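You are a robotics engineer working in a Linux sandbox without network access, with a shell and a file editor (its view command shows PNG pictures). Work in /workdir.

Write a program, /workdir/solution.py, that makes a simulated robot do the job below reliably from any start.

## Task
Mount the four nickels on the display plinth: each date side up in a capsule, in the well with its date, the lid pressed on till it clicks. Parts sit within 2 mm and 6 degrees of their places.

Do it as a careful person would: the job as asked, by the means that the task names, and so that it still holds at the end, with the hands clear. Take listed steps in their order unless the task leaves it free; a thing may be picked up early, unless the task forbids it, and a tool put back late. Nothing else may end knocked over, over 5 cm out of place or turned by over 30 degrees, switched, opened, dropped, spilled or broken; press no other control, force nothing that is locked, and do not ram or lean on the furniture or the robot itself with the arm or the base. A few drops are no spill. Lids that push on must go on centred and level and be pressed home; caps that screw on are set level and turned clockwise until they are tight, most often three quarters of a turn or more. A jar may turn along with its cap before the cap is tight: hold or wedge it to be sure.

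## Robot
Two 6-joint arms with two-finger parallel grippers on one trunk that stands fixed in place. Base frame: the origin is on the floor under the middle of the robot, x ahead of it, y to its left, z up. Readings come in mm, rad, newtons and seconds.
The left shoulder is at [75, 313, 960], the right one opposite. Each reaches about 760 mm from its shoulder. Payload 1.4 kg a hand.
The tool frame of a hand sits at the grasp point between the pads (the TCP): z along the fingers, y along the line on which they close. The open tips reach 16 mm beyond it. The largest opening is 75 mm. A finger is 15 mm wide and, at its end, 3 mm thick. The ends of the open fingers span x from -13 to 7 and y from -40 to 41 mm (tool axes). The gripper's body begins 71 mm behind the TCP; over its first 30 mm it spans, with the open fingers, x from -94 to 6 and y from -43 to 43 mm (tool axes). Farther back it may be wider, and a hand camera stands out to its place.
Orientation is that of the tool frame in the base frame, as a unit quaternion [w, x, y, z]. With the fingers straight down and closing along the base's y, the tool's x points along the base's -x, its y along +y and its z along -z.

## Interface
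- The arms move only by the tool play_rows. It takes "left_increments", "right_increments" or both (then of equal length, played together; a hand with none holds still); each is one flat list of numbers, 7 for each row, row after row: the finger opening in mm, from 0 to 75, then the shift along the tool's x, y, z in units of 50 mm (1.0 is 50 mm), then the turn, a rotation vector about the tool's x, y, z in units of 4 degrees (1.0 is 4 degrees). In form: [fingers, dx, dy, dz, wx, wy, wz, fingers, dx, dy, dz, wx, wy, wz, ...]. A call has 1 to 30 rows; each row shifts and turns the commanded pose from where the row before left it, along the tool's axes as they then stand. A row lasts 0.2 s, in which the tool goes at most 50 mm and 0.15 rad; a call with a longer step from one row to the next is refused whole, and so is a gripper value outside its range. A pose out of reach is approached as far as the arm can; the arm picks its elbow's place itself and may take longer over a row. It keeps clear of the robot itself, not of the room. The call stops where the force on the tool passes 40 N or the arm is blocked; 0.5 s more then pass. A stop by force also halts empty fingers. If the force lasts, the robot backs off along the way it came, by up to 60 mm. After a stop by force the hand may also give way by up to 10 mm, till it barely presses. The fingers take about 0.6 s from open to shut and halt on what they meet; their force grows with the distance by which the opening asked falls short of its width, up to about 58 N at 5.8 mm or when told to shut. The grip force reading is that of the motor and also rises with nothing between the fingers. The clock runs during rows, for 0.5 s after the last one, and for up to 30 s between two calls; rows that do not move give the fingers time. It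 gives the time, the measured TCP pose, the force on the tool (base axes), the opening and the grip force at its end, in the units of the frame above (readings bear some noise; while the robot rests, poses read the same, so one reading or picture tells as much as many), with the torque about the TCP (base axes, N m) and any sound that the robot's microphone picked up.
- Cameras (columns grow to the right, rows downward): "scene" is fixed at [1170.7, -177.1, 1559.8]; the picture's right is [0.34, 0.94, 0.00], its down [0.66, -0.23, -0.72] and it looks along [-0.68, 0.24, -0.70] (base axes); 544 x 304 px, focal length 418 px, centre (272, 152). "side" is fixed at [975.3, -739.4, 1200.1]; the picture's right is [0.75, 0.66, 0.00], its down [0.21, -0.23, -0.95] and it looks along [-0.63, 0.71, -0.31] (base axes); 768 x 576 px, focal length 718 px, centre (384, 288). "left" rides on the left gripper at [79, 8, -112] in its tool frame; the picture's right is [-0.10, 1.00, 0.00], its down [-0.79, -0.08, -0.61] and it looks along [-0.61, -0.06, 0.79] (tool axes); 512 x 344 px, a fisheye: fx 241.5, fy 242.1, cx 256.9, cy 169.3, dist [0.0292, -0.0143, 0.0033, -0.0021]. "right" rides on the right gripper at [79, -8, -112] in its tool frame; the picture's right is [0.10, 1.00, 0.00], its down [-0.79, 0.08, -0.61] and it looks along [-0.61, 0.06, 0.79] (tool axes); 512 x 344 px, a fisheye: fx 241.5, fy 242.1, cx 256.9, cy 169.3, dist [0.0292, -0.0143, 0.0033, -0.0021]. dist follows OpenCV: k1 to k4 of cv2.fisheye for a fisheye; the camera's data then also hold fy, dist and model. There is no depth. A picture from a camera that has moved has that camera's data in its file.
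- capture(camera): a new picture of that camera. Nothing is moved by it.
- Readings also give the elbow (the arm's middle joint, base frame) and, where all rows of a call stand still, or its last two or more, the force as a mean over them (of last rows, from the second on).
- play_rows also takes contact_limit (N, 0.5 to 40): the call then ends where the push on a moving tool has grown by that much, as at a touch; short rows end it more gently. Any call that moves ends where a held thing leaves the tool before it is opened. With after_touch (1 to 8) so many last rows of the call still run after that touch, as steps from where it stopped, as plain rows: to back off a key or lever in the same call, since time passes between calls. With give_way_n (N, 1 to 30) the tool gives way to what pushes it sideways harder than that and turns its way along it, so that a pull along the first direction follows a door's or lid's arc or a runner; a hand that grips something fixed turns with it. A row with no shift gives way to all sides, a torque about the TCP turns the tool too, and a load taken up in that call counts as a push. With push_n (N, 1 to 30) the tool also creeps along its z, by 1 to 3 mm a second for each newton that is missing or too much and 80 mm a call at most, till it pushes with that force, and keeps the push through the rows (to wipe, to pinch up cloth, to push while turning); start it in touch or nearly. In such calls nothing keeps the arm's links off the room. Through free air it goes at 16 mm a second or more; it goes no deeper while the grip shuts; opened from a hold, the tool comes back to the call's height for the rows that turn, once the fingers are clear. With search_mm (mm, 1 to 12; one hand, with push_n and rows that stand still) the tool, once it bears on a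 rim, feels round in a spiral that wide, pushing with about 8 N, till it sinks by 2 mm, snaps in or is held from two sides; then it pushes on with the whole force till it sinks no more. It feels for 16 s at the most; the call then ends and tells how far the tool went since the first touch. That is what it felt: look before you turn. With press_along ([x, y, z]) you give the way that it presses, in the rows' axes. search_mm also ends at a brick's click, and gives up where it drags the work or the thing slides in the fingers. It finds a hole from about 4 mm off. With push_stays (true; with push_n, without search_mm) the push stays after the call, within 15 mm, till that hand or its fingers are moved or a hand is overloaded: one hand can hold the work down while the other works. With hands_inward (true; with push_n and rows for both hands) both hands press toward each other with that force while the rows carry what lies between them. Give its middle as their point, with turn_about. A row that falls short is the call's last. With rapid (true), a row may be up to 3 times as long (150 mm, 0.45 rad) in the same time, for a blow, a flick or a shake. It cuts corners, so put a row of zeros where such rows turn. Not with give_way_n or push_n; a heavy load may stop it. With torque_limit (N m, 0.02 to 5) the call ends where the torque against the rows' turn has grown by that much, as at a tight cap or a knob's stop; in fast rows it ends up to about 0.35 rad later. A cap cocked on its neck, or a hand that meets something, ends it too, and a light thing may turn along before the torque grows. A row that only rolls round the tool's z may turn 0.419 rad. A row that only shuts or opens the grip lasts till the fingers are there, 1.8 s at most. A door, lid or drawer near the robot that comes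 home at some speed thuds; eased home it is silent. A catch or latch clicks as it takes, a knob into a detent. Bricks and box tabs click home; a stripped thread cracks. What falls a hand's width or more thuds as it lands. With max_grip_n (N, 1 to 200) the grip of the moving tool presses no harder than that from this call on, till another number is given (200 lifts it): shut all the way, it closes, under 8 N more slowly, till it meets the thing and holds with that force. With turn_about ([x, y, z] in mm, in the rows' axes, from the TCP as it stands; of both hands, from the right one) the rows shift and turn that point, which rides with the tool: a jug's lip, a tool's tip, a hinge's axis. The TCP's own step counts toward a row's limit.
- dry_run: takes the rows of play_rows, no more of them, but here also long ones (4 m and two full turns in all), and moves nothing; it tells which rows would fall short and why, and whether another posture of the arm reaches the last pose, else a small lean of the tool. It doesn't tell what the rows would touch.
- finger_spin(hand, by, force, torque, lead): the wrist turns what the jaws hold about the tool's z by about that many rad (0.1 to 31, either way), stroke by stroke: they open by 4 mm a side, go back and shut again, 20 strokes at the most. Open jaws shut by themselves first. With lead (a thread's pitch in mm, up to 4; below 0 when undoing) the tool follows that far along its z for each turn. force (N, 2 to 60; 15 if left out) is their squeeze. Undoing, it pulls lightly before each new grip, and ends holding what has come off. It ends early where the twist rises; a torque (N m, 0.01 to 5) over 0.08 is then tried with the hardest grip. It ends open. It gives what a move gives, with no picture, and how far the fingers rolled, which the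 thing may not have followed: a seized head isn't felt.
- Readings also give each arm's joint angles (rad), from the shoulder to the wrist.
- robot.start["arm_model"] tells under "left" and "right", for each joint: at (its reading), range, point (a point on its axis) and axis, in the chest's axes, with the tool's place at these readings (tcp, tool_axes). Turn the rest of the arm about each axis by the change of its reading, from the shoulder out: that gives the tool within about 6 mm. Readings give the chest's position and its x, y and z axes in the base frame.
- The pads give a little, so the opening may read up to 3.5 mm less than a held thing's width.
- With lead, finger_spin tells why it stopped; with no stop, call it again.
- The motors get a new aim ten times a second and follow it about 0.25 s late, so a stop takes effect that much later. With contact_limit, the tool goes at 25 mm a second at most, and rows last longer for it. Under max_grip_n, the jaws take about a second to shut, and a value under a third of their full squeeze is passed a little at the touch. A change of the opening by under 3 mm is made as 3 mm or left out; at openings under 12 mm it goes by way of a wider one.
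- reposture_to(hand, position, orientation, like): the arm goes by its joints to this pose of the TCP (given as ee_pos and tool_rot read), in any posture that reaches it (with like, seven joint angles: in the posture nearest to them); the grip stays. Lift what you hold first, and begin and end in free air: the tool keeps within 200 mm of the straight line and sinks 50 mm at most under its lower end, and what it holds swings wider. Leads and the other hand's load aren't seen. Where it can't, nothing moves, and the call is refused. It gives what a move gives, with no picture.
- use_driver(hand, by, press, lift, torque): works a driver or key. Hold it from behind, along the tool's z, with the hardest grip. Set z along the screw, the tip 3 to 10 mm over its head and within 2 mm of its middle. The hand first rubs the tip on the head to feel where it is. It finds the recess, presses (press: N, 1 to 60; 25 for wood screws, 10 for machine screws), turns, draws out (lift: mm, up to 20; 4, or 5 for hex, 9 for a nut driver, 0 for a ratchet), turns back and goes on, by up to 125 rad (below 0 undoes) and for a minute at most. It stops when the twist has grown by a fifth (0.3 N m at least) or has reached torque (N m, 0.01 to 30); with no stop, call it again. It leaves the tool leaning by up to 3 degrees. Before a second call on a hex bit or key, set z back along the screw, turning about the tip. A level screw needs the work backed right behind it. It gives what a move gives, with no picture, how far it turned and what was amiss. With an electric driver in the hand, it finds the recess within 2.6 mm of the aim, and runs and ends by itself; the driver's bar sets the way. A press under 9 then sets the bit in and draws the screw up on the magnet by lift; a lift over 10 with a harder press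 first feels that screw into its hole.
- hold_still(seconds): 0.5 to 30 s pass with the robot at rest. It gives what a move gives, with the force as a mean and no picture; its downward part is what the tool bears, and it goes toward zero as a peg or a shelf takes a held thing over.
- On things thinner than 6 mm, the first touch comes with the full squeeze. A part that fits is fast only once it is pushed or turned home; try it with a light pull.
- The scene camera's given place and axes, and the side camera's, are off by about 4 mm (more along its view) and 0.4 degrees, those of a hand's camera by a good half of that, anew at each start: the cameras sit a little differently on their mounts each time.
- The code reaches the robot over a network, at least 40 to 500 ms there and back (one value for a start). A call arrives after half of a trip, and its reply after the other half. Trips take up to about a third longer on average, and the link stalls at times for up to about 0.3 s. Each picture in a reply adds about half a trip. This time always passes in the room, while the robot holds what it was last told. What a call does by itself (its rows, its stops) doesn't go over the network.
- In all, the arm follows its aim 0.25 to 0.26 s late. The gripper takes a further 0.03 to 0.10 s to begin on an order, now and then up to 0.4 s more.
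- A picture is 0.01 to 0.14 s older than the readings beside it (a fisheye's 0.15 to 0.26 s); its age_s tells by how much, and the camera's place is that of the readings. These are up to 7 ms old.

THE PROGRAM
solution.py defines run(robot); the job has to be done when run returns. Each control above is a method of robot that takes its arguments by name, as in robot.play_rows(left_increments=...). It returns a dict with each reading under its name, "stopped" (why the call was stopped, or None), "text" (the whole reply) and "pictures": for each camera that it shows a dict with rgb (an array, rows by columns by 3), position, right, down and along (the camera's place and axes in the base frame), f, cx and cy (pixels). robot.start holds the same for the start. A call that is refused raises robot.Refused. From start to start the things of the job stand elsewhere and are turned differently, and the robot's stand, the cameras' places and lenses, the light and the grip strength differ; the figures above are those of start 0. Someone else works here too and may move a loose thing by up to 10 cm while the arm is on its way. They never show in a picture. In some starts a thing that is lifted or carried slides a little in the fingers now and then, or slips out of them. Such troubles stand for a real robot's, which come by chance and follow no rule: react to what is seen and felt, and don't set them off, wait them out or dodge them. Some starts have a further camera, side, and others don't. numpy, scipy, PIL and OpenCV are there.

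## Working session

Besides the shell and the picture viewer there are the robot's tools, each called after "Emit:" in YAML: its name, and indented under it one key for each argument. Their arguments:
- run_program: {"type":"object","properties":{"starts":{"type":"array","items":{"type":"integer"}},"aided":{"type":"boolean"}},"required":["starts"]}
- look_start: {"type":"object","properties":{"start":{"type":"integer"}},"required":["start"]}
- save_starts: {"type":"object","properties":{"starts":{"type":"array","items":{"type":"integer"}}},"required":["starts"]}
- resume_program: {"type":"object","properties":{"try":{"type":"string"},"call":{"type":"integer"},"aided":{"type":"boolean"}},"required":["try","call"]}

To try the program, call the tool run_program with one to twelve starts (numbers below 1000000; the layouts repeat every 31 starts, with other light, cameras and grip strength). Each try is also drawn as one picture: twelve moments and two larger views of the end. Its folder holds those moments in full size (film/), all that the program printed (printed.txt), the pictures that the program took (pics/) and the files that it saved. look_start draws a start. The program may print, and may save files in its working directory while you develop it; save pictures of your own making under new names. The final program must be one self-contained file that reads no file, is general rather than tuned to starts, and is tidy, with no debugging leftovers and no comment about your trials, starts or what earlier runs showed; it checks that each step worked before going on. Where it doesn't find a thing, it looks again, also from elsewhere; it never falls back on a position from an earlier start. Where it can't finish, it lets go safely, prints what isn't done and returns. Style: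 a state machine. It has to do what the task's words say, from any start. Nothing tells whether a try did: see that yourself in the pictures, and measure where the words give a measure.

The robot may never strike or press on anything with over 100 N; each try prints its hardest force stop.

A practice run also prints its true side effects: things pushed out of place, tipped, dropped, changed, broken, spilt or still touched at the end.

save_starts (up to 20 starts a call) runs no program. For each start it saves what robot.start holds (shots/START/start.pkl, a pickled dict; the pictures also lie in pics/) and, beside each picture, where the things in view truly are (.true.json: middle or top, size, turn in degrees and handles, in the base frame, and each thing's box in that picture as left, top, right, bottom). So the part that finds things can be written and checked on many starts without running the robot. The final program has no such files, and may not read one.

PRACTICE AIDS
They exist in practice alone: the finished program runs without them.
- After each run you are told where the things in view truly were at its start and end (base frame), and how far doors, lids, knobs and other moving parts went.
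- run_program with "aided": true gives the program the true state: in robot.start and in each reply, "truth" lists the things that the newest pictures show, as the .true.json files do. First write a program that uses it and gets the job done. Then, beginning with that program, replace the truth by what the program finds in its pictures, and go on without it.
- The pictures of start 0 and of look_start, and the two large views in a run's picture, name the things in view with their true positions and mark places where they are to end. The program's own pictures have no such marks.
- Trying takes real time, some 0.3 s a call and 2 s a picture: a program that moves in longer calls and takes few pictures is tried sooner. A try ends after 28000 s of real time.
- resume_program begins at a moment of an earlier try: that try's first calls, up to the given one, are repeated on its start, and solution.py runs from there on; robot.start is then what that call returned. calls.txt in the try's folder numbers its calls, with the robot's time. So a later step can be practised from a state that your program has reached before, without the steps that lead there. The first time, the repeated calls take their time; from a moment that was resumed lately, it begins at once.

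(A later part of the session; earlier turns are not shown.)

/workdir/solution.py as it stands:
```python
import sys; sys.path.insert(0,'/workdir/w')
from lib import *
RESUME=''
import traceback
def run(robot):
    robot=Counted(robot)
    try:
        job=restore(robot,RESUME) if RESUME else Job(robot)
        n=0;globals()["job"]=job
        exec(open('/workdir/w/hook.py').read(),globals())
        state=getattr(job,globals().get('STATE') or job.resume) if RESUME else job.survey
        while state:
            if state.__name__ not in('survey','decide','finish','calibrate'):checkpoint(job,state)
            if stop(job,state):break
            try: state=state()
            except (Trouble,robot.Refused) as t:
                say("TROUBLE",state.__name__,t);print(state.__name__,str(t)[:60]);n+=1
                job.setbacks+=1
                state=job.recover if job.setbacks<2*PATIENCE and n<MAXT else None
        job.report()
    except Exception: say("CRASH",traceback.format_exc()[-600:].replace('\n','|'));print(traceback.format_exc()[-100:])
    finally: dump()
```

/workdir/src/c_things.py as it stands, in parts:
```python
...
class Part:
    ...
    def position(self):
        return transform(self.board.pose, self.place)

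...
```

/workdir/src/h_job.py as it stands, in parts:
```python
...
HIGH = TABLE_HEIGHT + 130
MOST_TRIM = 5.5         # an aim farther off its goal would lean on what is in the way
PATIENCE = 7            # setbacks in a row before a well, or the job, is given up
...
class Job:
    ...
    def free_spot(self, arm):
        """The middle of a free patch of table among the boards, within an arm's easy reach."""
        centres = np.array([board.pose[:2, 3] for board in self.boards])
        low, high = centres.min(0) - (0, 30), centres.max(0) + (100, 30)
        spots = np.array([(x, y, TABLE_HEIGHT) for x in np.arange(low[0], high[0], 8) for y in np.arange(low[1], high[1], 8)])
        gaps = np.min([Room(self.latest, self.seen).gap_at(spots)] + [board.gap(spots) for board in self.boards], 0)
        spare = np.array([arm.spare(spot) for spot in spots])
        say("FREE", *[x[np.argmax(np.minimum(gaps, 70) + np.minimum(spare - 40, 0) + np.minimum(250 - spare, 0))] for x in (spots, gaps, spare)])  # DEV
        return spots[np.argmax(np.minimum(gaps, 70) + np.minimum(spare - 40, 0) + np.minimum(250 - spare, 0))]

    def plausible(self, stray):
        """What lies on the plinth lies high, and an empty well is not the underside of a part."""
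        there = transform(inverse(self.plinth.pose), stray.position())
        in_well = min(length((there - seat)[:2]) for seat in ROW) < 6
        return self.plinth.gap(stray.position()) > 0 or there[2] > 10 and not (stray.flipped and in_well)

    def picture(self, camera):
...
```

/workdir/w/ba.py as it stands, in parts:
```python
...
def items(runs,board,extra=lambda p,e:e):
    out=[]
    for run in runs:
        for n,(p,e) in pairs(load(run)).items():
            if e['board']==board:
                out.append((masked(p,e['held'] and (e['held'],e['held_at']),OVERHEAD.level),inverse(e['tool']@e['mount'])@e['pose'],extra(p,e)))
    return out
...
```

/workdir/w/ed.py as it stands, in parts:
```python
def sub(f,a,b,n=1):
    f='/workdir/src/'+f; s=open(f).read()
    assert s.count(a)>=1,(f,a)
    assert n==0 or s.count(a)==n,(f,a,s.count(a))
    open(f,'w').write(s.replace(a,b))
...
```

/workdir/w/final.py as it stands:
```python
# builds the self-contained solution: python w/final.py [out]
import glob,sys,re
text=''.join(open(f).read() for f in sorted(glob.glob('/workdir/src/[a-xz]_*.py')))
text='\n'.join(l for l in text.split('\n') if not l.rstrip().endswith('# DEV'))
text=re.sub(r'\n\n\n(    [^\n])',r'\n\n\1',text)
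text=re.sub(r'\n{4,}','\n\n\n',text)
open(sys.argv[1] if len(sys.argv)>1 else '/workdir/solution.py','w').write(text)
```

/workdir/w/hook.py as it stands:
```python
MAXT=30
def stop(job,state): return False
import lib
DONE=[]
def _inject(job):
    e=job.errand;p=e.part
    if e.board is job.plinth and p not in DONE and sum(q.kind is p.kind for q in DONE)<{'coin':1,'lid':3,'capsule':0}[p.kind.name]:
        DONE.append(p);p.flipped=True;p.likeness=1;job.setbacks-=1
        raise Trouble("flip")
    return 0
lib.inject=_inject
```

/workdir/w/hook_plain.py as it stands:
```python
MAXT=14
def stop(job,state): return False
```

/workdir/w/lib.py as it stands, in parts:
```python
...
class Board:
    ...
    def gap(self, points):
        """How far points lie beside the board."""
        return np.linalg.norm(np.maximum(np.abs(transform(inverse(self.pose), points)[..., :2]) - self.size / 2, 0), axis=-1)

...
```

```bash
cd /workdir/w; cat > p7.py <<'E'
from ed import *
sub('h_job','''MOST_TRIM = 5.5 ''','''NEAREST = 300.0         # any nearer to the trunk, a hand would meet it
MOST_TRIM = 5.5 ''')
sub('h_job','''        low, high = centres.min(0) - (0, 30), centres.max(0) + (100, 30)
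''','''        low, high = np.maximum(centres.min(0) - (0, 30), (NEAREST + 60, -np.inf)), centres.max(0) + (100, 30)
''')
sub('h_job','''        return self.plinth.gap(stray.position()) > 0 or there[2] > 10 and not (stray.flipped and in_well)
''','''        if self.plinth.gap(stray.position()) > 0:
            return stray.position()[0] > NEAREST
        return there[2] > 10 and not (stray.flipped and in_well)
''')
sub('h_job','''"""What lies on the plinth lies high, and an empty well is not the underside of a part."""''','''"""What lies on the plinth lies high, an empty well is not the underside of a part, and the trunk is no part either."""''')
E
cat ed.py; python p7.py; cd ..; cp w/hook_plain.py w/hook.py; python w/final.py; python w/lint.py solution.py; wc solution.py; python -c "import solution"; cp -r src w/src_053; python -c "
import random
random.seed(5)
L=list(range(31));random.shuffle(L)
print([l+31*random.randint(30,300) for l in L], L)"
```

```text
def sub(f,a,b,n=1):
    f='/workdir/src/'+f; s=open(f).read()
    assert s.count(a)>=1,(f,a)
    assert n==0 or s.count(a)==n,(f,a,s.count(a))
    open(f,'w').write(s.replace(a,b))
def between(f,a,b,new):
    f='/workdir/src/'+f; s=open(f).read()
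    i=s.index(a); j=s.index(b,i) if b else len(s)
    open(f,'w').write(s[:i]+new+s[j:])
unknown attrs ['Refused', '__name__', 'as_matrix', 'as_quat', 'as_rotvec', 'at', 'capture', 'lstsq', 'norm', 'pinv', 'play_rows', 'reposture_to', 'svd']
unused ['run']
 1779 11020 93019 solution.py
[3445, 2061, 3155, 7969, 2924, 3016, 947, 1013, 4259, 4358, 3563, 3571, 5544, 5903, 4091, 4181, 3816, 4035, 7007, 5649, 1285, 6634, 7518, 3554, 3252, 5137, 1978, 6180, 5727, 969, 6312] [4, 15, 24, 2, 10, 9, 17, 21, 12, 18, 29, 6, 26, 13, 30, 27, 3, 5, 1, 7, 14, 0, 16, 20, 28, 22, 25, 11, 23, 8, 19]Traceback (most recent call last):
  File "/workdir/w/p7.py", line 2, in <module>
    sub('h_job','''MOST_TRIM = 5.5 ''','''NEAREST = 300.0         # any nearer to the trunk, a hand would meet it
    ~~~^^^^^^^^^^^^^^^^^^^^^^^^^^^^^^^^^^^^^^^^^^^^^^^^^^^^^^^^^^^^^^^^^^^^^^^^^^^^^^^^^^^^^^^^^^^^^^^^^^^^^^^^^^
    MOST_TRIM = 5.5 ''')
    ^^^^^^^^^^^^^^^^^^^^
  File "/workdir/w/ed.py", line 2, in sub
    f='/workdir/src/'+f; s=open(f).read()
                           ~~~~^^^
FileNotFoundError: [Errno 2] No such file or directory: '/workdir/src/h_job'
```

```bash
cd /workdir/w; sed -i "s/sub('h_job'/sub('h_job.py'/" p7.py; python p7.py; cd ..; python w/final.py; python w/lint.py solution.py; python -c "import solution"; rm -rf w/src_053; cp -r src w/src_053; cp solution.py w/sol_053.py; grep -n "say(\|trace(\|truth\|inject" solution.py
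```

```text
unknown attrs ['Refused', '__name__', 'as_matrix', 'as_quat', 'as_rotvec', 'at', 'capture', 'lstsq', 'norm', 'pinv', 'play_rows', 'reposture_to', 'svd']
unused ['run']
```

Emit:
run_program:
  starts: [3445,2061,3155,7969,2924,3016,947,1013,4259,4358]
  aided: false

```text
start 3445: the program ran to its end; ended at 974 s after 482 calls; force stops 0; side effects: none; picture: runs/053_start3445/film.png
truly, at the start (base frame, mm): display plinth middle [600.0, -74.0, 769.0], turned 160.0 degrees; coin capsule middle [503.0, 168.0, 780.0], turned -86.0 degrees; old nickel middle [393.0, -7.0, 780.0], turned -122.0 degrees; coin capsule middle [506.0, 112.0, 780.0], turned -86.0 degrees; dark war nickel middle [390.0, -107.0, 780.0], turned -97.0 degrees; coin capsule middle [563.0, 171.0, 780.0], turned -86.0 degrees; shiny nickel middle [395.0, 43.0, 780.0], turned -72.0 degrees; coin capsule middle [566.0, 116.0, 780.0], turned -86.0 degrees; modern nickel middle [392.0, -57.0, 780.0], turned -47.0 degrees; capsule lid middle [468.0, -265.0, 781.0], turned -80.0 degrees; capsule lid middle [478.0, -320.0, 781.0], turned -80.0 degrees; capsule lid middle [527.0, -255.0, 781.0], turned -80.0 degrees; capsule lid middle [537.0, -310.0, 781.0], turned -80.0 degrees; lid board middle [503.0, -288.0, 771.0], turned -80.0 degrees; find board middle [381.0, -32.0, 769.0], turned -92.0 degrees; capsule board middle [534.0, 142.0, 768.0], turned -86.0 degrees
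truly, at the end (base frame, mm): display plinth middle [575.0, -84.0, 769.0], turned 145.0 degrees; coin capsule middle [506.0, -50.0, 778.0], turned -102.0 degrees; old nickel middle [630.0, -136.0, 779.0], turned -146.0 degrees; coin capsule middle [630.0, -136.0, 778.0], turned -130.0 degrees; dark war nickel middle [588.0, -107.0, 779.0], turned -102.0 degrees; coin capsule middle [588.0, -107.0, 778.0], turned -136.0 degrees; shiny nickel middle [547.0, -78.0, 779.0], turned -92.0 degrees; coin capsule middle [547.0, -78.0, 778.0], turned -126.0 degrees; modern nickel middle [506.0, -50.0, 779.0], turned -36.0 degrees; capsule lid middle [506.0, -50.0, 781.0], turned -51.0 degrees; capsule lid middle [630.0, -136.0, 781.0], turned -56.0 degrees; capsule lid middle [588.0, -107.0, 781.0], turned -62.0 degrees; capsule lid middle [547.0, -78.0, 781.0], turned -51.0 degrees; lid board middle [503.0, -288.0, 771.0], turned -80.0 degrees
truly, parts that move: scale power button slides from 0 (shut) to 2 (open) mm: -0 at the start, -0 to -0 on the way, -0 at the end; scale tare button slides from 0 (shut) to 2 (open) mm: -0 at the start, -0 to -0 on the way, -0 at the end; coin case lid turns from 0 (shut) to 105 (open) degrees: -0 at the start, -0 to -0 on the way, -0 at the end
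All four nickels are mounted.

start 2061: the program ran to its end; ended at 1238 s after 583 calls; force stops 0; side effects: none; picture: runs/053_start2061/film.png
truly, at the start (base frame, mm): display plinth middle [660.0, 158.0, 769.0], turned -29.0 degrees; coin capsule middle [469.0, 354.0, 780.0], turned -95.0 degrees; old nickel middle [436.0, 169.0, 780.0], turned -111.0 degrees; coin capsule middle [464.0, 298.0, 780.0], turned -95.0 degrees; dark war nickel middle [452.0, 71.0, 780.0], turned -86.0 degrees; coin capsule middle [529.0, 348.0, 780.0], turned -95.0 degrees; shiny nickel middle [428.0, 219.0, 780.0], turned -61.0 degrees; coin capsule middle [524.0, 293.0, 780.0], turned -95.0 degrees; modern nickel middle [444.0, 120.0, 780.0], turned -36.0 degrees; capsule lid middle [480.0, -9.0, 781.0], turned -101.0 degrees; capsule lid middle [469.0, -64.0, 781.0], turned -101.0 degrees; capsule lid middle [539.0, -21.0, 781.0], turned -101.0 degrees; capsule lid middle [528.0, -76.0, 781.0], turned -101.0 degrees; find board middle [428.0, 143.0, 769.0], turned -81.0 degrees; capsule board middle [496.0, 323.0, 768.0], turned -95.0 degrees; lid board middle [504.0, -42.0, 771.0], turned -101.0 degrees
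truly, at the end (base frame, mm): display plinth middle [649.0, 155.0, 769.0], turned -44.0 degrees; coin capsule middle [675.0, 147.0, 778.0], turned -66.0 degrees; old nickel middle [603.0, 214.0, 779.0], turned -51.0 degrees; coin capsule middle [711.0, 113.0, 778.0], turned -76.0 degrees; dark war nickel middle [639.0, 181.0, 779.0], turned -23.0 degrees; coin capsule middle [603.0, 215.0, 778.0], turned -66.0 degrees; shiny nickel middle [674.0, 147.0, 779.0], turned -13.0 degrees; coin capsule middle [639.0, 181.0, 778.0], turned -65.0 degrees; modern nickel middle [710.0, 112.0, 779.0], turned 13.0 degrees; capsule lid middle [711.0, 113.0, 781.0], turned -47.0 degrees; capsule lid middle [675.0, 147.0, 781.0], turned -31.0 degrees; capsule lid middle [639.0, 181.0, 781.0], turned -38.0 degrees; capsule lid middle [603.0, 215.0, 781.0], turned -16.0 degrees; capsule board middle [496.0, 323.0, 768.0], turned -95.0 degrees; find board middle [428.0, 143.0, 769.0], turned -81.0 degrees
truly, parts that move: coin case lid turns from 0 (shut) to 105 (open) degrees: -0 at the start, -0 to -0 on the way, -0 at the end; scale power button slides from 0 (shut) to 2 (open) mm: -0 at the start, -0 to -0 on the way, -0 at the end; scale tare button slides from 0 (shut) to 2 (open) mm: -0 at the start, -0 to -0 on the way, -0 at the end
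All four nickels are mounted.

start 3155: the program ran to its end; ended at 773 s after 402 calls; force stops 0; side effects: none; picture: runs/053_start3155/film.png
truly, at the start (base frame, mm): display plinth middle [535.0, 114.0, 769.0], turned -85.0 degrees; coin capsule middle [399.0, 348.0, 780.0], turned -114.0 degrees; old nickel middle [405.0, 139.0, 780.0], turned -119.0 degrees; coin capsule middle [376.0, 297.0, 780.0], turned -114.0 degrees; dark war nickel middle [407.0, 39.0, 780.0], turned -94.0 degrees; coin capsule middle [453.0, 323.0, 780.0], turned -114.0 degrees; shiny nickel middle [404.0, 189.0, 780.0], turned -69.0 degrees; coin capsule middle [430.0, 272.0, 780.0], turned -114.0 degrees; modern nickel middle [406.0, 89.0, 780.0], turned -44.0 degrees; capsule lid middle [389.0, -40.0, 781.0], turned -102.0 degrees; capsule lid middle [378.0, -95.0, 781.0], turned -102.0 degrees; capsule lid middle [448.0, -52.0, 781.0], turned -102.0 degrees; capsule lid middle [437.0, -107.0, 781.0], turned -102.0 degrees; lid board middle [413.0, -74.0, 771.0], turned -102.0 degrees; find board middle [393.0, 114.0, 769.0], turned -89.0 degrees; capsule board middle [414.0, 310.0, 768.0], turned -114.0 degrees
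truly, at the end (base frame, mm): display plinth middle [535.0, 114.0, 769.0], turned -85.0 degrees; coin capsule middle [550.0, 91.0, 778.0], turned -138.0 degrees; old nickel middle [541.0, 190.0, 779.0], turned -101.0 degrees; coin capsule middle [554.0, 41.0, 778.0], turned -129.0 degrees; dark war nickel middle [545.0, 140.0, 779.0], turned -74.0 degrees; coin capsule middle [541.0, 190.0, 778.0], turned -123.0 degrees; shiny nickel middle [550.0, 91.0, 779.0], turned -72.0 degrees; coin capsule middle [545.0, 140.0, 778.0], turned -124.0 degrees; modern nickel middle [554.0, 41.0, 779.0], turned -34.0 degrees; capsule lid middle [554.0, 41.0, 781.0], turned -81.0 degrees; capsule lid middle [550.0, 91.0, 781.0], turned -73.0 degrees; capsule lid middle [545.0, 140.0, 781.0], turned -77.0 degrees; capsule lid middle [541.0, 190.0, 781.0], turned -69.0 degrees; capsule board middle [414.0, 310.0, 768.0], turned -114.0 degrees; find board middle [393.0, 114.0, 769.0], turned -89.0 degrees
truly, parts that move: coin case lid turns from 0 (shut) to 105 (open) degrees: -0 at the start, -0 to -0 on the way, -0 at the end; scale power button slides from 0 (shut) to 2 (open) mm: -0 at the start, -0 to -0 on the way, -0 at the end; scale tare button slides from 0 (shut) to 2 (open) mm: -0 at the start, -0 to -0 on the way, -0 at the end
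Setback in check: the capsule does not sit in its place
All four nickels are mounted.

start 7969: the program ran to its end; ended at 1188 s after 678 calls; force stops 0; side effects: none; picture: runs/053_start7969/film.png
truly, at the start (base frame, mm): display plinth middle [673.0, -46.0, 769.0], turned -13.0 degrees; coin capsule middle [427.0, 153.0, 780.0], turned -81.0 degrees; old nickel middle [466.0, -28.0, 780.0], turned -117.0 degrees; coin capsule middle [435.0, 98.0, 780.0], turned -81.0 degrees; dark war nickel middle [472.0, -128.0, 780.0], turned -92.0 degrees; coin capsule middle [486.0, 162.0, 780.0], turned -81.0 degrees; shiny nickel middle [464.0, 22.0, 780.0], turned -67.0 degrees; coin capsule middle [494.0, 107.0, 780.0], turned -81.0 degrees; modern nickel middle [469.0, -78.0, 780.0], turned -42.0 degrees; capsule lid middle [521.0, -215.0, 781.0], turned -106.0 degrees; capsule lid middle [505.0, -269.0, 781.0], turned -106.0 degrees; capsule lid middle [578.0, -232.0, 781.0], turned -106.0 degrees; capsule lid middle [562.0, -286.0, 781.0], turned -106.0 degrees; find board middle [456.0, -54.0, 769.0], turned -87.0 degrees; lid board middle [542.0, -251.0, 771.0], turned -106.0 degrees; capsule board middle [460.0, 130.0, 768.0], turned -81.0 degrees
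truly, at the end (base frame, mm): display plinth middle [658.0, -53.0, 769.0], turned -28.0 degrees; coin capsule middle [641.0, -31.0, 778.0], turned -52.0 degrees; old nickel middle [596.0, -8.0, 779.0], turned -52.0 degrees; coin capsule middle [596.0, -8.0, 778.0], turned -35.0 degrees; dark war nickel middle [640.0, -31.0, 779.0], turned -30.0 degrees; coin capsule middle [685.0, -54.0, 778.0], turned -50.0 degrees; shiny nickel middle [684.0, -55.0, 779.0], turned -28.0 degrees; coin capsule middle [729.0, -77.0, 778.0], turned -50.0 degrees; modern nickel middle [729.0, -78.0, 779.0], turned 15.0 degrees; capsule lid middle [641.0, -31.0, 781.0], turned -31.0 degrees; capsule lid middle [596.0, -8.0, 781.0], turned -23.0 degrees; capsule lid middle [729.0, -77.0, 781.0], turned -43.0 degrees; capsule lid middle [685.0, -54.0, 781.0], turned -32.0 degrees; lid board middle [542.0, -251.0, 771.0], turned -106.0 degrees; capsule board middle [460.0, 130.0, 768.0], turned -81.0 degrees
truly, parts that move: coin case lid turns from 0 (shut) to 105 (open) degrees: -0 at the start, -0 to -0 on the way, -0 at the end; scale power button slides from 0 (shut) to 2 (open) mm: -0 at the start, -0 to -0 on the way, -0 at the end; scale tare button slides from 0 (shut) to 2 (open) mm: -0 at the start, -0 to -0 on the way, -0 at the end
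All four nickels are mounted.

start 2924: the program ran to its end; ended at 846 s after 421 calls; force stops 0; side effects: none; picture: runs/053_start2924/film.png
truly, at the start (base frame, mm): display plinth middle [511.0, 64.0, 769.0], turned 169.0 degrees; coin capsule middle [451.0, 270.0, 780.0], turned -104.0 degrees; old nickel middle [340.0, 78.0, 780.0], turned -127.0 degrees; coin capsule middle [437.0, 216.0, 780.0], turned -104.0 degrees; dark war nickel middle [327.0, -21.0, 780.0], turned -102.0 degrees; coin capsule middle [509.0, 256.0, 780.0], turned -104.0 degrees; shiny nickel middle [346.0, 128.0, 780.0], turned -77.0 degrees; coin capsule middle [495.0, 201.0, 780.0], turned -104.0 degrees; modern nickel middle [334.0, 29.0, 780.0], turned -52.0 degrees; capsule lid middle [420.0, -80.0, 781.0], turned -81.0 degrees; capsule lid middle [429.0, -135.0, 781.0], turned -81.0 degrees; capsule lid middle [479.0, -70.0, 781.0], turned -81.0 degrees; capsule lid middle [488.0, -125.0, 781.0], turned -81.0 degrees; find board middle [325.0, 55.0, 769.0], turned -97.0 degrees; capsule board middle [473.0, 236.0, 768.0], turned -104.0 degrees; lid board middle [454.0, -102.0, 771.0], turned -81.0 degrees
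truly, at the end (base frame, mm): display plinth middle [511.0, 64.0, 769.0], turned 169.0 degrees; coin capsule middle [534.0, 48.0, 778.0], turned -123.0 degrees; old nickel middle [583.0, 37.0, 779.0], turned -114.0 degrees; coin capsule middle [583.0, 37.0, 778.0], turned -113.0 degrees; dark war nickel middle [534.0, 48.0, 779.0], turned -81.0 degrees; coin capsule middle [435.0, 68.0, 778.0], turned -126.0 degrees; shiny nickel middle [485.0, 57.0, 779.0], turned -75.0 degrees; coin capsule middle [485.0, 57.0, 778.0], turned -128.0 degrees; modern nickel middle [435.0, 67.0, 779.0], turned -31.0 degrees; capsule lid middle [583.0, 37.0, 781.0], turned -60.0 degrees; capsule lid middle [485.0, 57.0, 781.0], turned -62.0 degrees; capsule lid middle [534.0, 48.0, 781.0], turned -68.0 degrees; capsule lid middle [435.0, 68.0, 781.0], turned -58.0 degrees; capsule board middle [473.0, 236.0, 768.0], turned -104.0 degrees; find board middle [325.0, 55.0, 769.0], turned -97.0 degrees
truly, parts that move: coin case lid turns from 0 (shut) to 105 (open) degrees: -0 at the start, -0 to -0 on the way, -0 at the end; scale power button slides from 0 (shut) to 2 (open) mm: -0 at the start, -0 to -0 on the way, -0 at the end; scale tare button slides from 0 (shut) to 2 (open) mm: -0 at the start, -0 to -0 on the way, -0 at the end
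All four nickels are mounted.

start 3016: the program ran to its end; ended at 1233 s after 505 calls; force stops 0; side effects: none; picture: runs/053_start3016/film.png
truly, at the start (base frame, mm): display plinth middle [586.0, -58.0, 769.0], turned -100.0 degrees; coin capsule middle [330.0, 256.0, 780.0], turned -59.0 degrees; old nickel middle [424.0, 80.0, 780.0], turned -98.0 degrees; coin capsule middle [359.0, 208.0, 780.0], turned -59.0 degrees; dark war nickel middle [462.0, -12.0, 780.0], turned -73.0 degrees; coin capsule middle [382.0, 287.0, 780.0], turned -59.0 degrees; shiny nickel middle [406.0, 127.0, 780.0], turned -48.0 degrees; coin capsule middle [411.0, 239.0, 780.0], turned -59.0 degrees; modern nickel middle [443.0, 34.0, 780.0], turned -23.0 degrees; capsule lid middle [364.0, -147.0, 781.0], turned -71.0 degrees; capsule lid middle [382.0, -200.0, 781.0], turned -71.0 degrees; capsule lid middle [421.0, -127.0, 781.0], turned -71.0 degrees; capsule lid middle [439.0, -180.0, 781.0], turned -71.0 degrees; lid board middle [401.0, -163.0, 771.0], turned -71.0 degrees; find board middle [422.0, 53.0, 769.0], turned -68.0 degrees; capsule board middle [371.0, 247.0, 768.0], turned -59.0 degrees
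truly, at the end (base frame, mm): display plinth middle [555.0, -64.0, 769.0], turned -80.0 degrees; coin capsule middle [554.0, 12.0, 778.0], turned -71.0 degrees; old nickel middle [554.0, 12.0, 779.0], turned -96.0 degrees; coin capsule middle [562.0, -37.0, 778.0], turned -85.0 degrees; dark war nickel middle [562.0, -36.0, 779.0], turned -77.0 degrees; coin capsule middle [571.0, -86.0, 778.0], turned -102.0 degrees; shiny nickel middle [571.0, -86.0, 779.0], turned -66.0 degrees; coin capsule middle [580.0, -135.0, 778.0], turned -97.0 degrees; modern nickel middle [579.0, -135.0, 779.0], turned -45.0 degrees; capsule lid middle [554.0, 12.0, 781.0], turned -46.0 degrees; capsule lid middle [562.0, -37.0, 781.0], turned -53.0 degrees; capsule lid middle [580.0, -135.0, 781.0], turned -75.0 degrees; capsule lid middle [571.0, -86.0, 781.0], turned -61.0 degrees; capsule board middle [371.0, 247.0, 768.0], turned -59.0 degrees; lid board middle [401.0, -163.0, 771.0], turned -71.0 degrees
truly, parts that move: scale power button slides from 0 (shut) to 2 (open) mm: -0 at the start, -0 to -0 on the way, -0 at the end; scale tare button slides from 0 (shut) to 2 (open) mm: -0 at the start, -0 to -0 on the way, -0 at the end; coin case lid turns from 0 (shut) to 105 (open) degrees: -0 at the start, -0 to -0 on the way, -0 at the end; microscope power button slides from 0 (shut) to 2 (open) mm: -0 at the start, -0 to -0 on the way, -0 at the end
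All four nickels are mounted.

start 947: the program ran to its end; ended at 1060 s after 502 calls; force stops 0; side effects: none; picture: runs/053_start947/film.png
truly, at the start (base frame, mm): display plinth middle [559.0, 115.0, 769.0], turned -97.0 degrees; coin capsule middle [481.0, 336.0, 780.0], turned -99.0 degrees; old nickel middle [446.0, 140.0, 780.0], turned -122.0 degrees; coin capsule middle [473.0, 281.0, 780.0], turned -99.0 degrees; dark war nickel middle [443.0, 41.0, 780.0], turned -97.0 degrees; coin capsule middle [540.0, 327.0, 780.0], turned -99.0 degrees; shiny nickel middle [448.0, 190.0, 780.0], turned -72.0 degrees; coin capsule middle [532.0, 272.0, 780.0], turned -99.0 degrees; modern nickel middle [444.0, 91.0, 780.0], turned -47.0 degrees; capsule lid middle [463.0, -110.0, 781.0], turned -55.0 degrees; capsule lid middle [495.0, -156.0, 781.0], turned -55.0 degrees; capsule lid middle [513.0, -76.0, 781.0], turned -55.0 degrees; capsule lid middle [545.0, -121.0, 781.0], turned -55.0 degrees; capsule board middle [506.0, 304.0, 768.0], turned -99.0 degrees; lid board middle [504.0, -116.0, 771.0], turned -55.0 degrees
truly, at the end (base frame, mm): display plinth middle [559.0, 115.0, 769.0], turned -97.0 degrees; coin capsule middle [569.0, 89.0, 778.0], turned -119.0 degrees; old nickel middle [581.0, 188.0, 779.0], turned -120.0 degrees; coin capsule middle [563.0, 39.0, 778.0], turned -128.0 degrees; dark war nickel middle [575.0, 138.0, 779.0], turned -86.0 degrees; coin capsule middle [581.0, 188.0, 778.0], turned -114.0 degrees; shiny nickel middle [569.0, 88.0, 779.0], turned -73.0 degrees; coin capsule middle [575.0, 138.0, 778.0], turned -120.0 degrees; modern nickel middle [564.0, 39.0, 779.0], turned -56.0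 degrees; capsule lid middle [563.0, 39.0, 781.0], turned -36.0 degrees; capsule lid middle [569.0, 89.0, 781.0], turned -18.0 degrees; capsule lid middle [575.0, 138.0, 781.0], turned -22.0 degrees; capsule lid middle [581.0, 188.0, 781.0], turned -11.0 degrees; capsule board middle [506.0, 304.0, 768.0], turned -99.0 degrees; find board middle [433.0, 116.0, 769.0], turned -92.0 degrees
truly, parts that move: scale tare button slides from 0 (shut) to 2 (open) mm: -0 at the start, -0 to -0 on the way, -0 at the end; coin case lid turns from 0 (shut) to 105 (open) degrees: -0 at the start, -0 to -0 on the way, -0 at the end; scale power button slides from 0 (shut) to 2 (open) mm: -0 at the start, -0 to -0 on the way, -0 at the end
All four nickels are mounted.

start 1013: the program ran to its end; ended at 1027 s after 509 calls; force stops 0; side effects: none; picture: runs/053_start1013/film.png
truly, at the start (base frame, mm): display plinth middle [616.0, 78.0, 769.0], turned -166.0 degrees; coin capsule middle [477.0, 241.0, 780.0], turned -64.0 degrees; old nickel middle [377.0, 102.0, 780.0], turned -127.0 degrees; coin capsule middle [501.0, 190.0, 780.0], turned -64.0 degrees; dark war nickel middle [364.0, 3.0, 780.0], turned -102.0 degrees; coin capsule middle [531.0, 267.0, 780.0], turned -64.0 degrees; shiny nickel middle [383.0, 152.0, 780.0], turned -77.0 degrees; coin capsule middle [555.0, 216.0, 780.0], turned -64.0 degrees; modern nickel middle [370.0, 52.0, 780.0], turned -52.0 degrees; capsule lid middle [462.0, -91.0, 781.0], turned -62.0 degrees; capsule lid middle [488.0, -141.0, 781.0], turned -62.0 degrees; capsule lid middle [515.0, -63.0, 781.0], turned -62.0 degrees; capsule lid middle [541.0, -113.0, 781.0], turned -62.0 degrees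; capsule board middle [516.0, 228.0, 768.0], turned -64.0 degrees
truly, at the end (base frame, mm): display plinth middle [591.0, 84.0, 769.0], turned -155.0 degrees; coin capsule middle [663.0, 106.0, 778.0], turned -87.0 degrees; old nickel middle [662.0, 107.0, 779.0], turned -124.0 degrees; coin capsule middle [618.0, 85.0, 778.0], turned -87.0 degrees; dark war nickel middle [617.0, 85.0, 779.0], turned -88.0 degrees; coin capsule middle [572.0, 63.0, 778.0], turned -102.0 degrees; shiny nickel middle [572.0, 63.0, 779.0], turned -96.0 degrees; coin capsule middle [529.0, 42.0, 778.0], turned -102.0 degrees; modern nickel middle [528.0, 43.0, 779.0], turned -52.0 degrees; capsule lid middle [663.0, 106.0, 781.0], turned -57.0 degrees; capsule lid middle [572.0, 63.0, 781.0], turned -60.0 degrees; capsule lid middle [618.0, 85.0, 781.0], turned -62.0 degrees; capsule lid middle [529.0, 42.0, 781.0], turned -64.0 degrees; capsule board middle [516.0, 228.0, 768.0], turned -64.0 degrees
truly, parts that move: scale tare button slides from 0 (shut) to 2 (open) mm: -0 at the start, -0 to -0 on the way, -0 at the end; large loupe lens turns from 0 (shut) to -170 (open) degrees: -145 at the start, -145 to -145 on the way, -145 at the end; coin case lid turns from 0 (shut) to 105 (open) degrees: -0 at the start, -0 to -0 on the way, -0 at the end; scale power button slides from 0 (shut) to 2 (open) mm: -0 at the start, -0 to -0 on the way, -0 at the end
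All four nickels are mounted.

start 4259: the program ran to its end; ended at 1393 s after 609 calls; force stops 0; side effects: none; picture: runs/053_start4259/film.png
truly, at the start (base frame, mm): display plinth middle [662.0, 15.0, 769.0], turned 162.0 degrees; coin capsule middle [521.0, 263.0, 780.0], turned -65.0 degrees; old nickel middle [459.0, 80.0, 780.0], turned -133.0 degrees; coin capsule middle [545.0, 212.0, 780.0], turned -65.0 degrees; dark war nickel middle [436.0, -18.0, 780.0], turned -108.0 degrees; coin capsule middle [576.0, 288.0, 780.0], turned -65.0 degrees; shiny nickel middle [471.0, 128.0, 780.0], turned -83.0 degrees; coin capsule middle [599.0, 237.0, 780.0], turned -65.0 degrees; modern nickel middle [448.0, 31.0, 780.0], turned -58.0 degrees; capsule lid middle [414.0, -138.0, 781.0], turned -61.0 degrees; capsule lid middle [441.0, -187.0, 781.0], turned -61.0 degrees; capsule lid middle [466.0, -108.0, 781.0], turned -61.0 degrees; capsule lid middle [494.0, -157.0, 781.0], turned -61.0 degrees; lid board middle [454.0, -147.0, 771.0], turned -61.0 degrees; find board middle [442.0, 58.0, 769.0], turned -103.0 degrees; capsule board middle [560.0, 250.0, 768.0], turned -65.0 degrees
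truly, at the end (base frame, mm): display plinth middle [629.0, 8.0, 769.0], turned 143.0 degrees; coin capsule middle [602.0, 14.0, 778.0], turned -59.0 degrees; old nickel middle [681.0, -47.0, 779.0], turned -119.0 degrees; coin capsule middle [563.0, 43.0, 778.0], turned -45.0 degrees; dark war nickel middle [641.0, -16.0, 779.0], turned -84.0 degrees; coin capsule middle [641.0, -16.0, 778.0], turned -82.0 degrees; shiny nickel middle [602.0, 14.0, 779.0], turned -50.0 degrees; coin capsule middle [681.0, -47.0, 778.0], turned -82.0 degrees; modern nickel middle [562.0, 43.0, 779.0], turned -16.0 degrees; capsule lid middle [602.0, 14.0, 781.0], turned -6.0 degrees; capsule lid middle [641.0, -16.0, 781.0], turned -13.0 degrees; capsule lid middle [563.0, 43.0, 781.0], turned -10.0 degrees; capsule lid middle [681.0, -47.0, 781.0], turned -21.0 degrees; lid board middle [454.0, -147.0, 771.0], turned -61.0 degrees; capsule board middle [560.0, 250.0, 768.0], turned -65.0 degrees
truly, parts that move: scale tare button slides from 0 (shut) to 2 (open) mm: -0 at the start, -0 to -0 on the way, -0 at the end; coin case lid turns from 0 (shut) to 105 (open) degrees: -0 at the start, -0 to -0 on the way, -0 at the end; scale power button slides from 0 (shut) to 2 (open) mm: -0 at the start, -0 to -0 on the way, -0 at the end
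Setback in put: stopped in row 7 (right hand): the held thing left the tool; the commanded pose is now the measured one
All four nickels are mounted.

start 4358: the program ran to its end; ended at 1094 s after 559 calls; force stops 0; side effects: none; picture: runs/053_start4358/film.png
truly, at the start (base frame, mm): display plinth middle [678.0, -19.0, 769.0], turned 101.0 degrees; coin capsule middle [525.0, 234.0, 780.0], turned -89.0 degrees; old nickel middle [450.0, 23.0, 780.0], turned -105.0 degrees; coin capsule middle [525.0, 178.0, 780.0], turned -89.0 degrees; dark war nickel middle [475.0, -74.0, 780.0], turned -80.0 degrees; coin capsule middle [585.0, 235.0, 780.0], turned -89.0 degrees; shiny nickel middle [437.0, 71.0, 780.0], turned -55.0 degrees; coin capsule middle [585.0, 179.0, 780.0], turned -89.0 degrees; modern nickel middle [462.0, -25.0, 780.0], turned -30.0 degrees; capsule lid middle [502.0, -172.0, 781.0], turned -102.0 degrees; capsule lid middle [490.0, -226.0, 781.0], turned -102.0 degrees; capsule lid middle [561.0, -185.0, 781.0], turned -102.0 degrees; capsule lid middle [549.0, -239.0, 781.0], turned -102.0 degrees; lid board middle [526.0, -205.0, 771.0], turned -102.0 degrees; capsule board middle [555.0, 206.0, 768.0], turned -89.0 degrees
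truly, at the end (base frame, mm): display plinth middle [652.0, -27.0, 769.0], turned 112.0 degrees; coin capsule middle [613.0, 37.0, 778.0], turned -106.0 degrees; old nickel middle [668.0, -101.0, 779.0], turned -133.0 degrees; coin capsule middle [668.0, -101.0, 778.0], turned -130.0 degrees; dark war nickel middle [649.0, -54.0, 779.0], turned -86.0 degrees; coin capsule middle [632.0, -9.0, 778.0], turned -129.0 degrees; shiny nickel middle [631.0, -9.0, 779.0], turned -68.0 degrees; coin capsule middle [650.0, -54.0, 778.0], turned -123.0 degrees; modern nickel middle [613.0, 37.0, 779.0], turned -18.0 degrees; capsule lid middle [613.0, 37.0, 781.0], turned -85.0 degrees; capsule lid middle [668.0, -101.0, 781.0], turned -93.0 degrees; capsule lid middle [650.0, -54.0, 781.0], turned -92.0 degrees; capsule lid middle [632.0, -9.0, 781.0], turned -81.0 degrees; lid board middle [526.0, -205.0, 771.0], turned -102.0 degrees
truly, parts that move: coin case lid turns from 0 (shut) to 105 (open) degrees: -0 at the start, -0 to -0 on the way, -0 at the end; scale tare button slides from 0 (shut) to 2 (open) mm: -0 at the start, -0 to -0 on the way, -0 at the end; scale power button slides from 0 (shut) to 2 (open) mm: -0 at the start, -0 to -0 on the way, -0 at the end
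All four nickels are mounted.
```

View /workdir/runs/053_start4259/film.png

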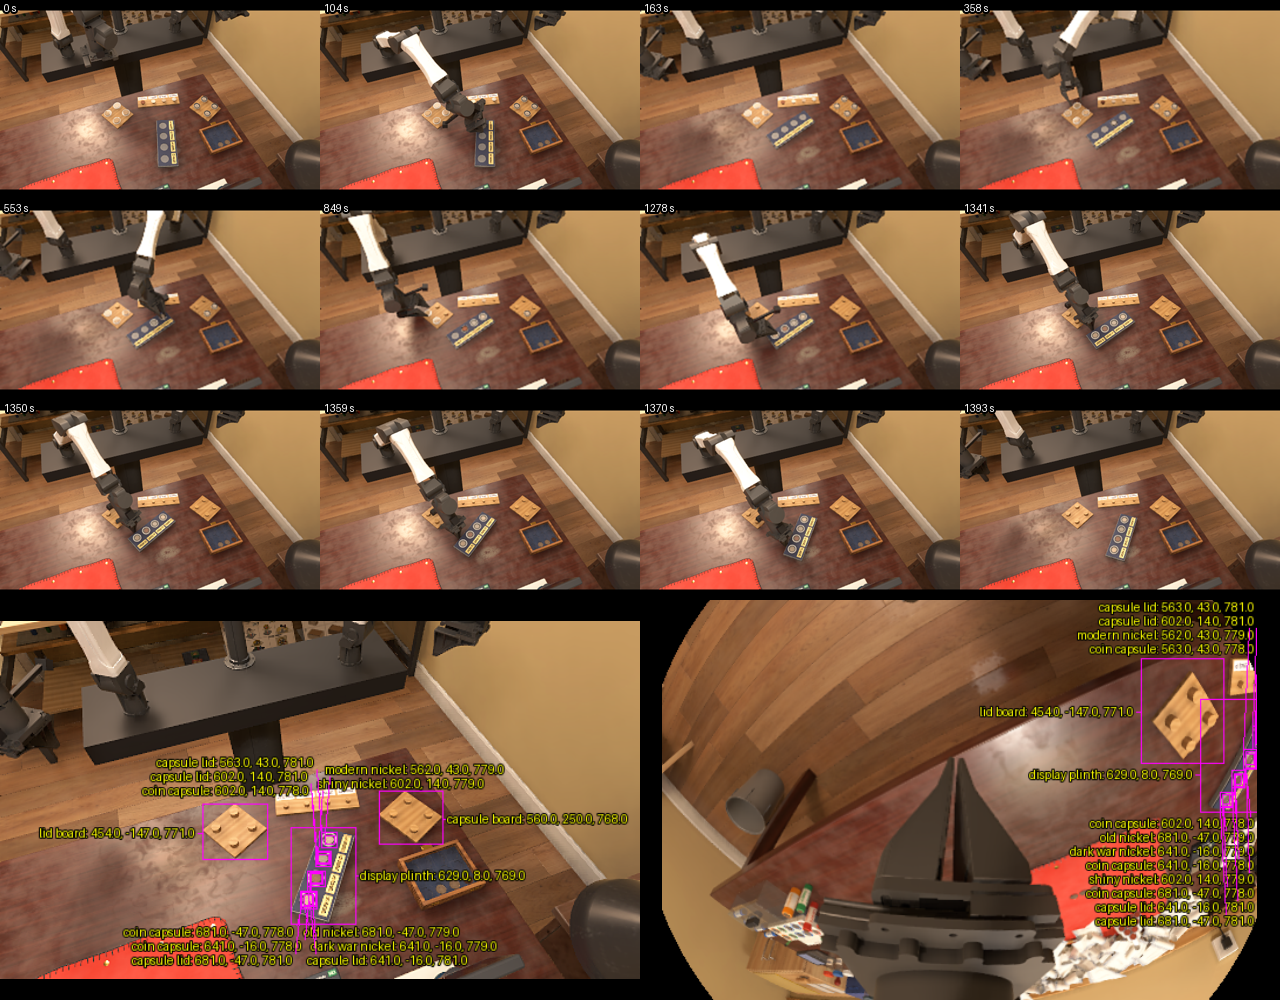

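```bash
cd /workdir; ls runs/053_start4259 runs/053_start4259/film; ls runs/053_start4259/pics | wc -l; grep -n "left the tool" runs/053_start4259/calls.txt | head; head -5 runs/053_start4259/calls.txt; cat w/sh.py; cat w/ev.py
```

```text
runs/053_start4259:
calls.txt
film
film.png
pics
printed.txt
solution.py

runs/053_start4259/film:
00_0s.png
01_104s.png
02_163s.png
03_358s.png
04_553s.png
05_849s.png
06_1278s.png
07_1341s.png
08_1350s.png
09_1359s.png
10_1370s.png
11_1393s.png
408
1 6.8 s play_rows
2 9.3 s play_rows
3 11.2 s play_rows
4 11.7 s capture
5 13.7 s play_rows
# montage of logged pictures: python sh.py RUN crop scale cols idx...
import sys,glob,pickle,cv2,numpy as np
from off import load
L=[e for e in load(sys.argv[1]) if e['kind']=='picture']
crop={'full':(0,344,0,512),'top':(0,230,0,512),'tip':(85,185,197,317),'mid':(50,200,157,357)}[sys.argv[2]];sc=float(sys.argv[3]);cols=int(sys.argv[4]);T=[]
idx=[]
for a in sys.argv[5:]:
    idx+=list(range(*map(int,a.split(':')))) if ':' in a else [int(a)]
for i in idx:
    p=list(L[i]['reply']['pictures'].values())[0];im=cv2.resize(p['rgb'][crop[0]:crop[1],crop[2]:crop[3],::-1],None,fx=sc,fy=sc,interpolation=cv2.INTER_CUBIC)
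    cv2.putText(im,str(i),(3,14),0,.5,(0,255,0));T.append(im)
while len(T)%cols:T.append(T[0]*0)
cv2.imwrite('/workdir/w/m.png',np.vstack([np.hstack(T[i:i+cols]) for i in range(0,len(T),cols)]))
# final state of runs from their logged truth
import sys,glob,pickle,numpy as np,re
for d in sorted(glob.glob(f'/workdir/runs/{sys.argv[1]}*')):
    L=pickle.load(open(d+'/log.pkl','rb'));T=[]
    for e in L:
        if e['kind']=='picture' and e['reply'].get('truth'):
            t=e['reply']['truth'];T.append(t['things'] if isinstance(t,dict) else t)
    best={}
    for t in T:
        p=[x for x in t if x['name']=='display plinth']
        if not p:continue
        a=np.radians(p[0]['yaw']);R=np.array([[np.cos(a),np.sin(a)],[-np.sin(a),np.cos(a)]])
        for x in t:
            k='cap' if x['name']=='coin capsule' else 'lid' if x['name']=='capsule lid' else x['name'][:3] if ' nickel' in x['name'] else None
            if not k:continue
            q=R@(np.array(x['centre'][:2])-p[0]['centre'][:2]);w=int(np.clip(round((q[0]+75)/50),0,3));o=np.hypot(q[0]+75-50*w,q[1]-12)
            if o<8:best[w,{'cap':0,'lid':2}.get(k,1)]=(k,o,x['centre'][2]-760,x.get('tilt'))
    bad=[(k,v) for k,v in sorted(best.items()) if v[3] or v[1]>2.2 or v[2]!=(18,19,21)[k[1]]]
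    print(d[-12:],len(best),[best.get((w,1),'-')[0] for w in range(4)],'max off %.1f'%max([v[1] for v in best.values()]+[0]),bad)
```

```bash
cd /workdir/runs/053_start4259; ls pics/*scene.png | tr '\n' ' '; ls pics | head -8; cd ../053_start3155;  ls pics/*scene.png | tr '\n' ' '
```

```text
pics/000_scene.png pics/037_scene.png pics/059_scene.png pics/061_scene.png pics/063_scene.png pics/065_scene.png pics/067_scene.png pics/069_scene.png pics/071_scene.png pics/073_scene.png pics/075_scene.png pics/077_scene.png pics/079_scene.png pics/081_scene.png pics/083_scene.png pics/085_scene.png pics/087_scene.png pics/089_scene.png pics/091_scene.png pics/093_scene.png pics/095_scene.png pics/104_scene.png pics/518_scene.png pics/612_scene.png pics/622_scene.png pics/624_scene.png pics/626_scene.png pics/628_scene.png pics/630_scene.png pics/632_scene.png pics/634_scene.png pics/636_scene.png pics/638_scene.png pics/640_scene.png pics/642_scene.png pics/644_scene.png pics/646_scene.png pics/648_scene.png pics/650_scene.png pics/652_scene.png pics/654_scene.png pics/660_scene.png pics/661_scene.png 000_left.json
000_left.png
000_right.json
000_right.png
000_scene.json
000_scene.png
000_side.json
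000_side.png
pics/000_scene.png 
```

```bash
cd /workdir; cat > w/pm.py <<'E'
# montage of a run's saved pictures: python w/pm.py RUNDIR crop scale cols from to [step]
import sys,glob,cv2,numpy as np
d=sys.argv[1];crop={'full':(0,344,0,512),'top':(0,230,0,512),'tip':(85,185,197,317),'mid':(50,200,157,357)}[sys.argv[2]];sc=float(sys.argv[3]);cols=int(sys.argv[4])
F=[f for f in sorted(glob.glob(f'/workdir/runs/{d}/pics/*.png'),key=lambda f:int(f.split('/')[-1].split('_')[0])) if int(sys.argv[5])<=int(f.split('/')[-1].split('_')[0])<=int(sys.argv[6])][::int((sys.argv+[1])[7])]
T=[]
for f in F:
    im=cv2.imread(f)
    if 'scene' in f: im=cv2.resize(im,(crop[3]-crop[2],crop[1]-crop[0]))
    else: im=im[crop[0]:crop[1],crop[2]:crop[3]]
    im=cv2.resize(im,None,fx=sc,fy=sc,interpolation=cv2.INTER_CUBIC);cv2.putText(im,f.split('/')[-1][:-4],(3,14),0,.5,(0,255,0));T.append(im)
while len(T)%cols:T.append(T[0]*0)
cv2.imwrite('/workdir/w/m.png',np.vstack([np.hstack(T[i:i+cols]) for i in range(0,len(T),cols)]));print(len(F))
E
python w/pm.py 053_start4259 mid 1.2 6 498 560
```

```text
18
```

View /workdir/w/m.png

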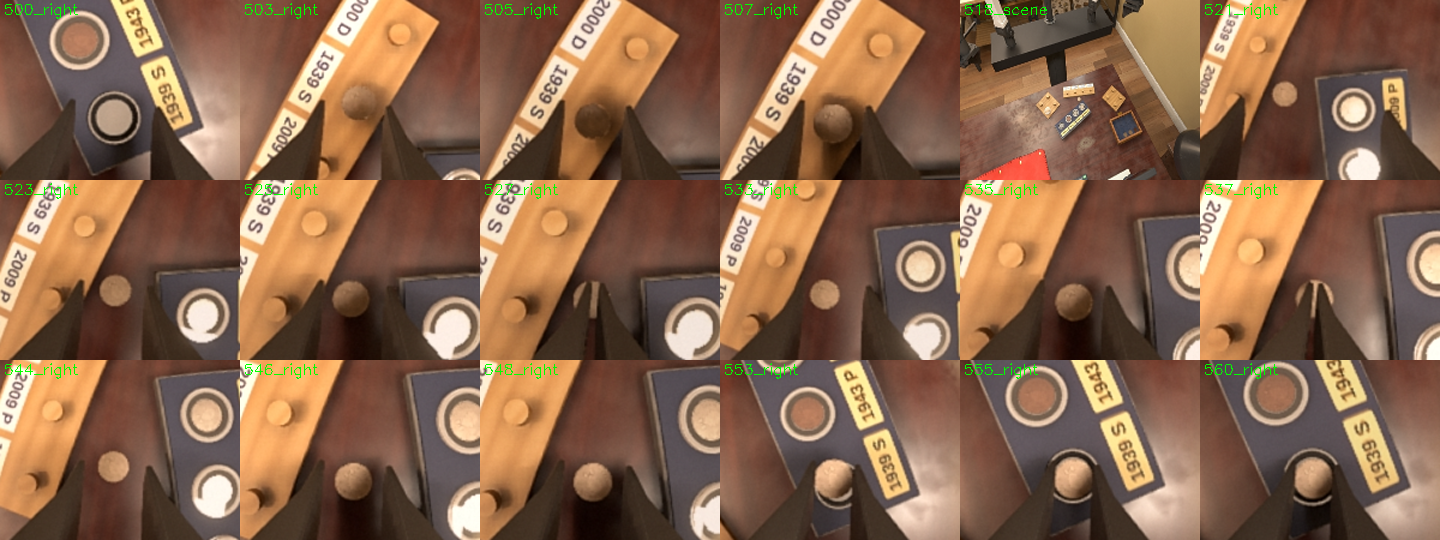

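```bash
cd /workdir; python - <<'E'
import cv2,numpy as np
T=[]
for n,(x,y) in {505:(114,119),507:(113,122),535:(114,120),546:(113,121),548:(112,121),560:(112,118)}.items():
    im=cv2.imread(f'runs/053_start4259/pics/{n}_right.png');cx=157+x/1.2;cy=50+y/1.2
    c=cv2.getRectSubPix(im,(40,40),(cx,cy)).astype(np.float32).mean(2)
    c=cv2.resize(c,None,fx=7,fy=7,interpolation=cv2.INTER_CUBIC);l=np.log(c+10);l=l-cv2.GaussianBlur(l,(0,0),20)
    T.append(np.clip(128+l*600,0,255))
cv2.imwrite('w/m.png',np.vstack([np.hstack(T[:3]),np.hstack(T[3:])]))
E
```

```text
[ WARN:0@0.046] global loadsave.cpp:1063 imwrite_ Unsupported depth image for selected encoder is fallbacked to CV_8U.
```

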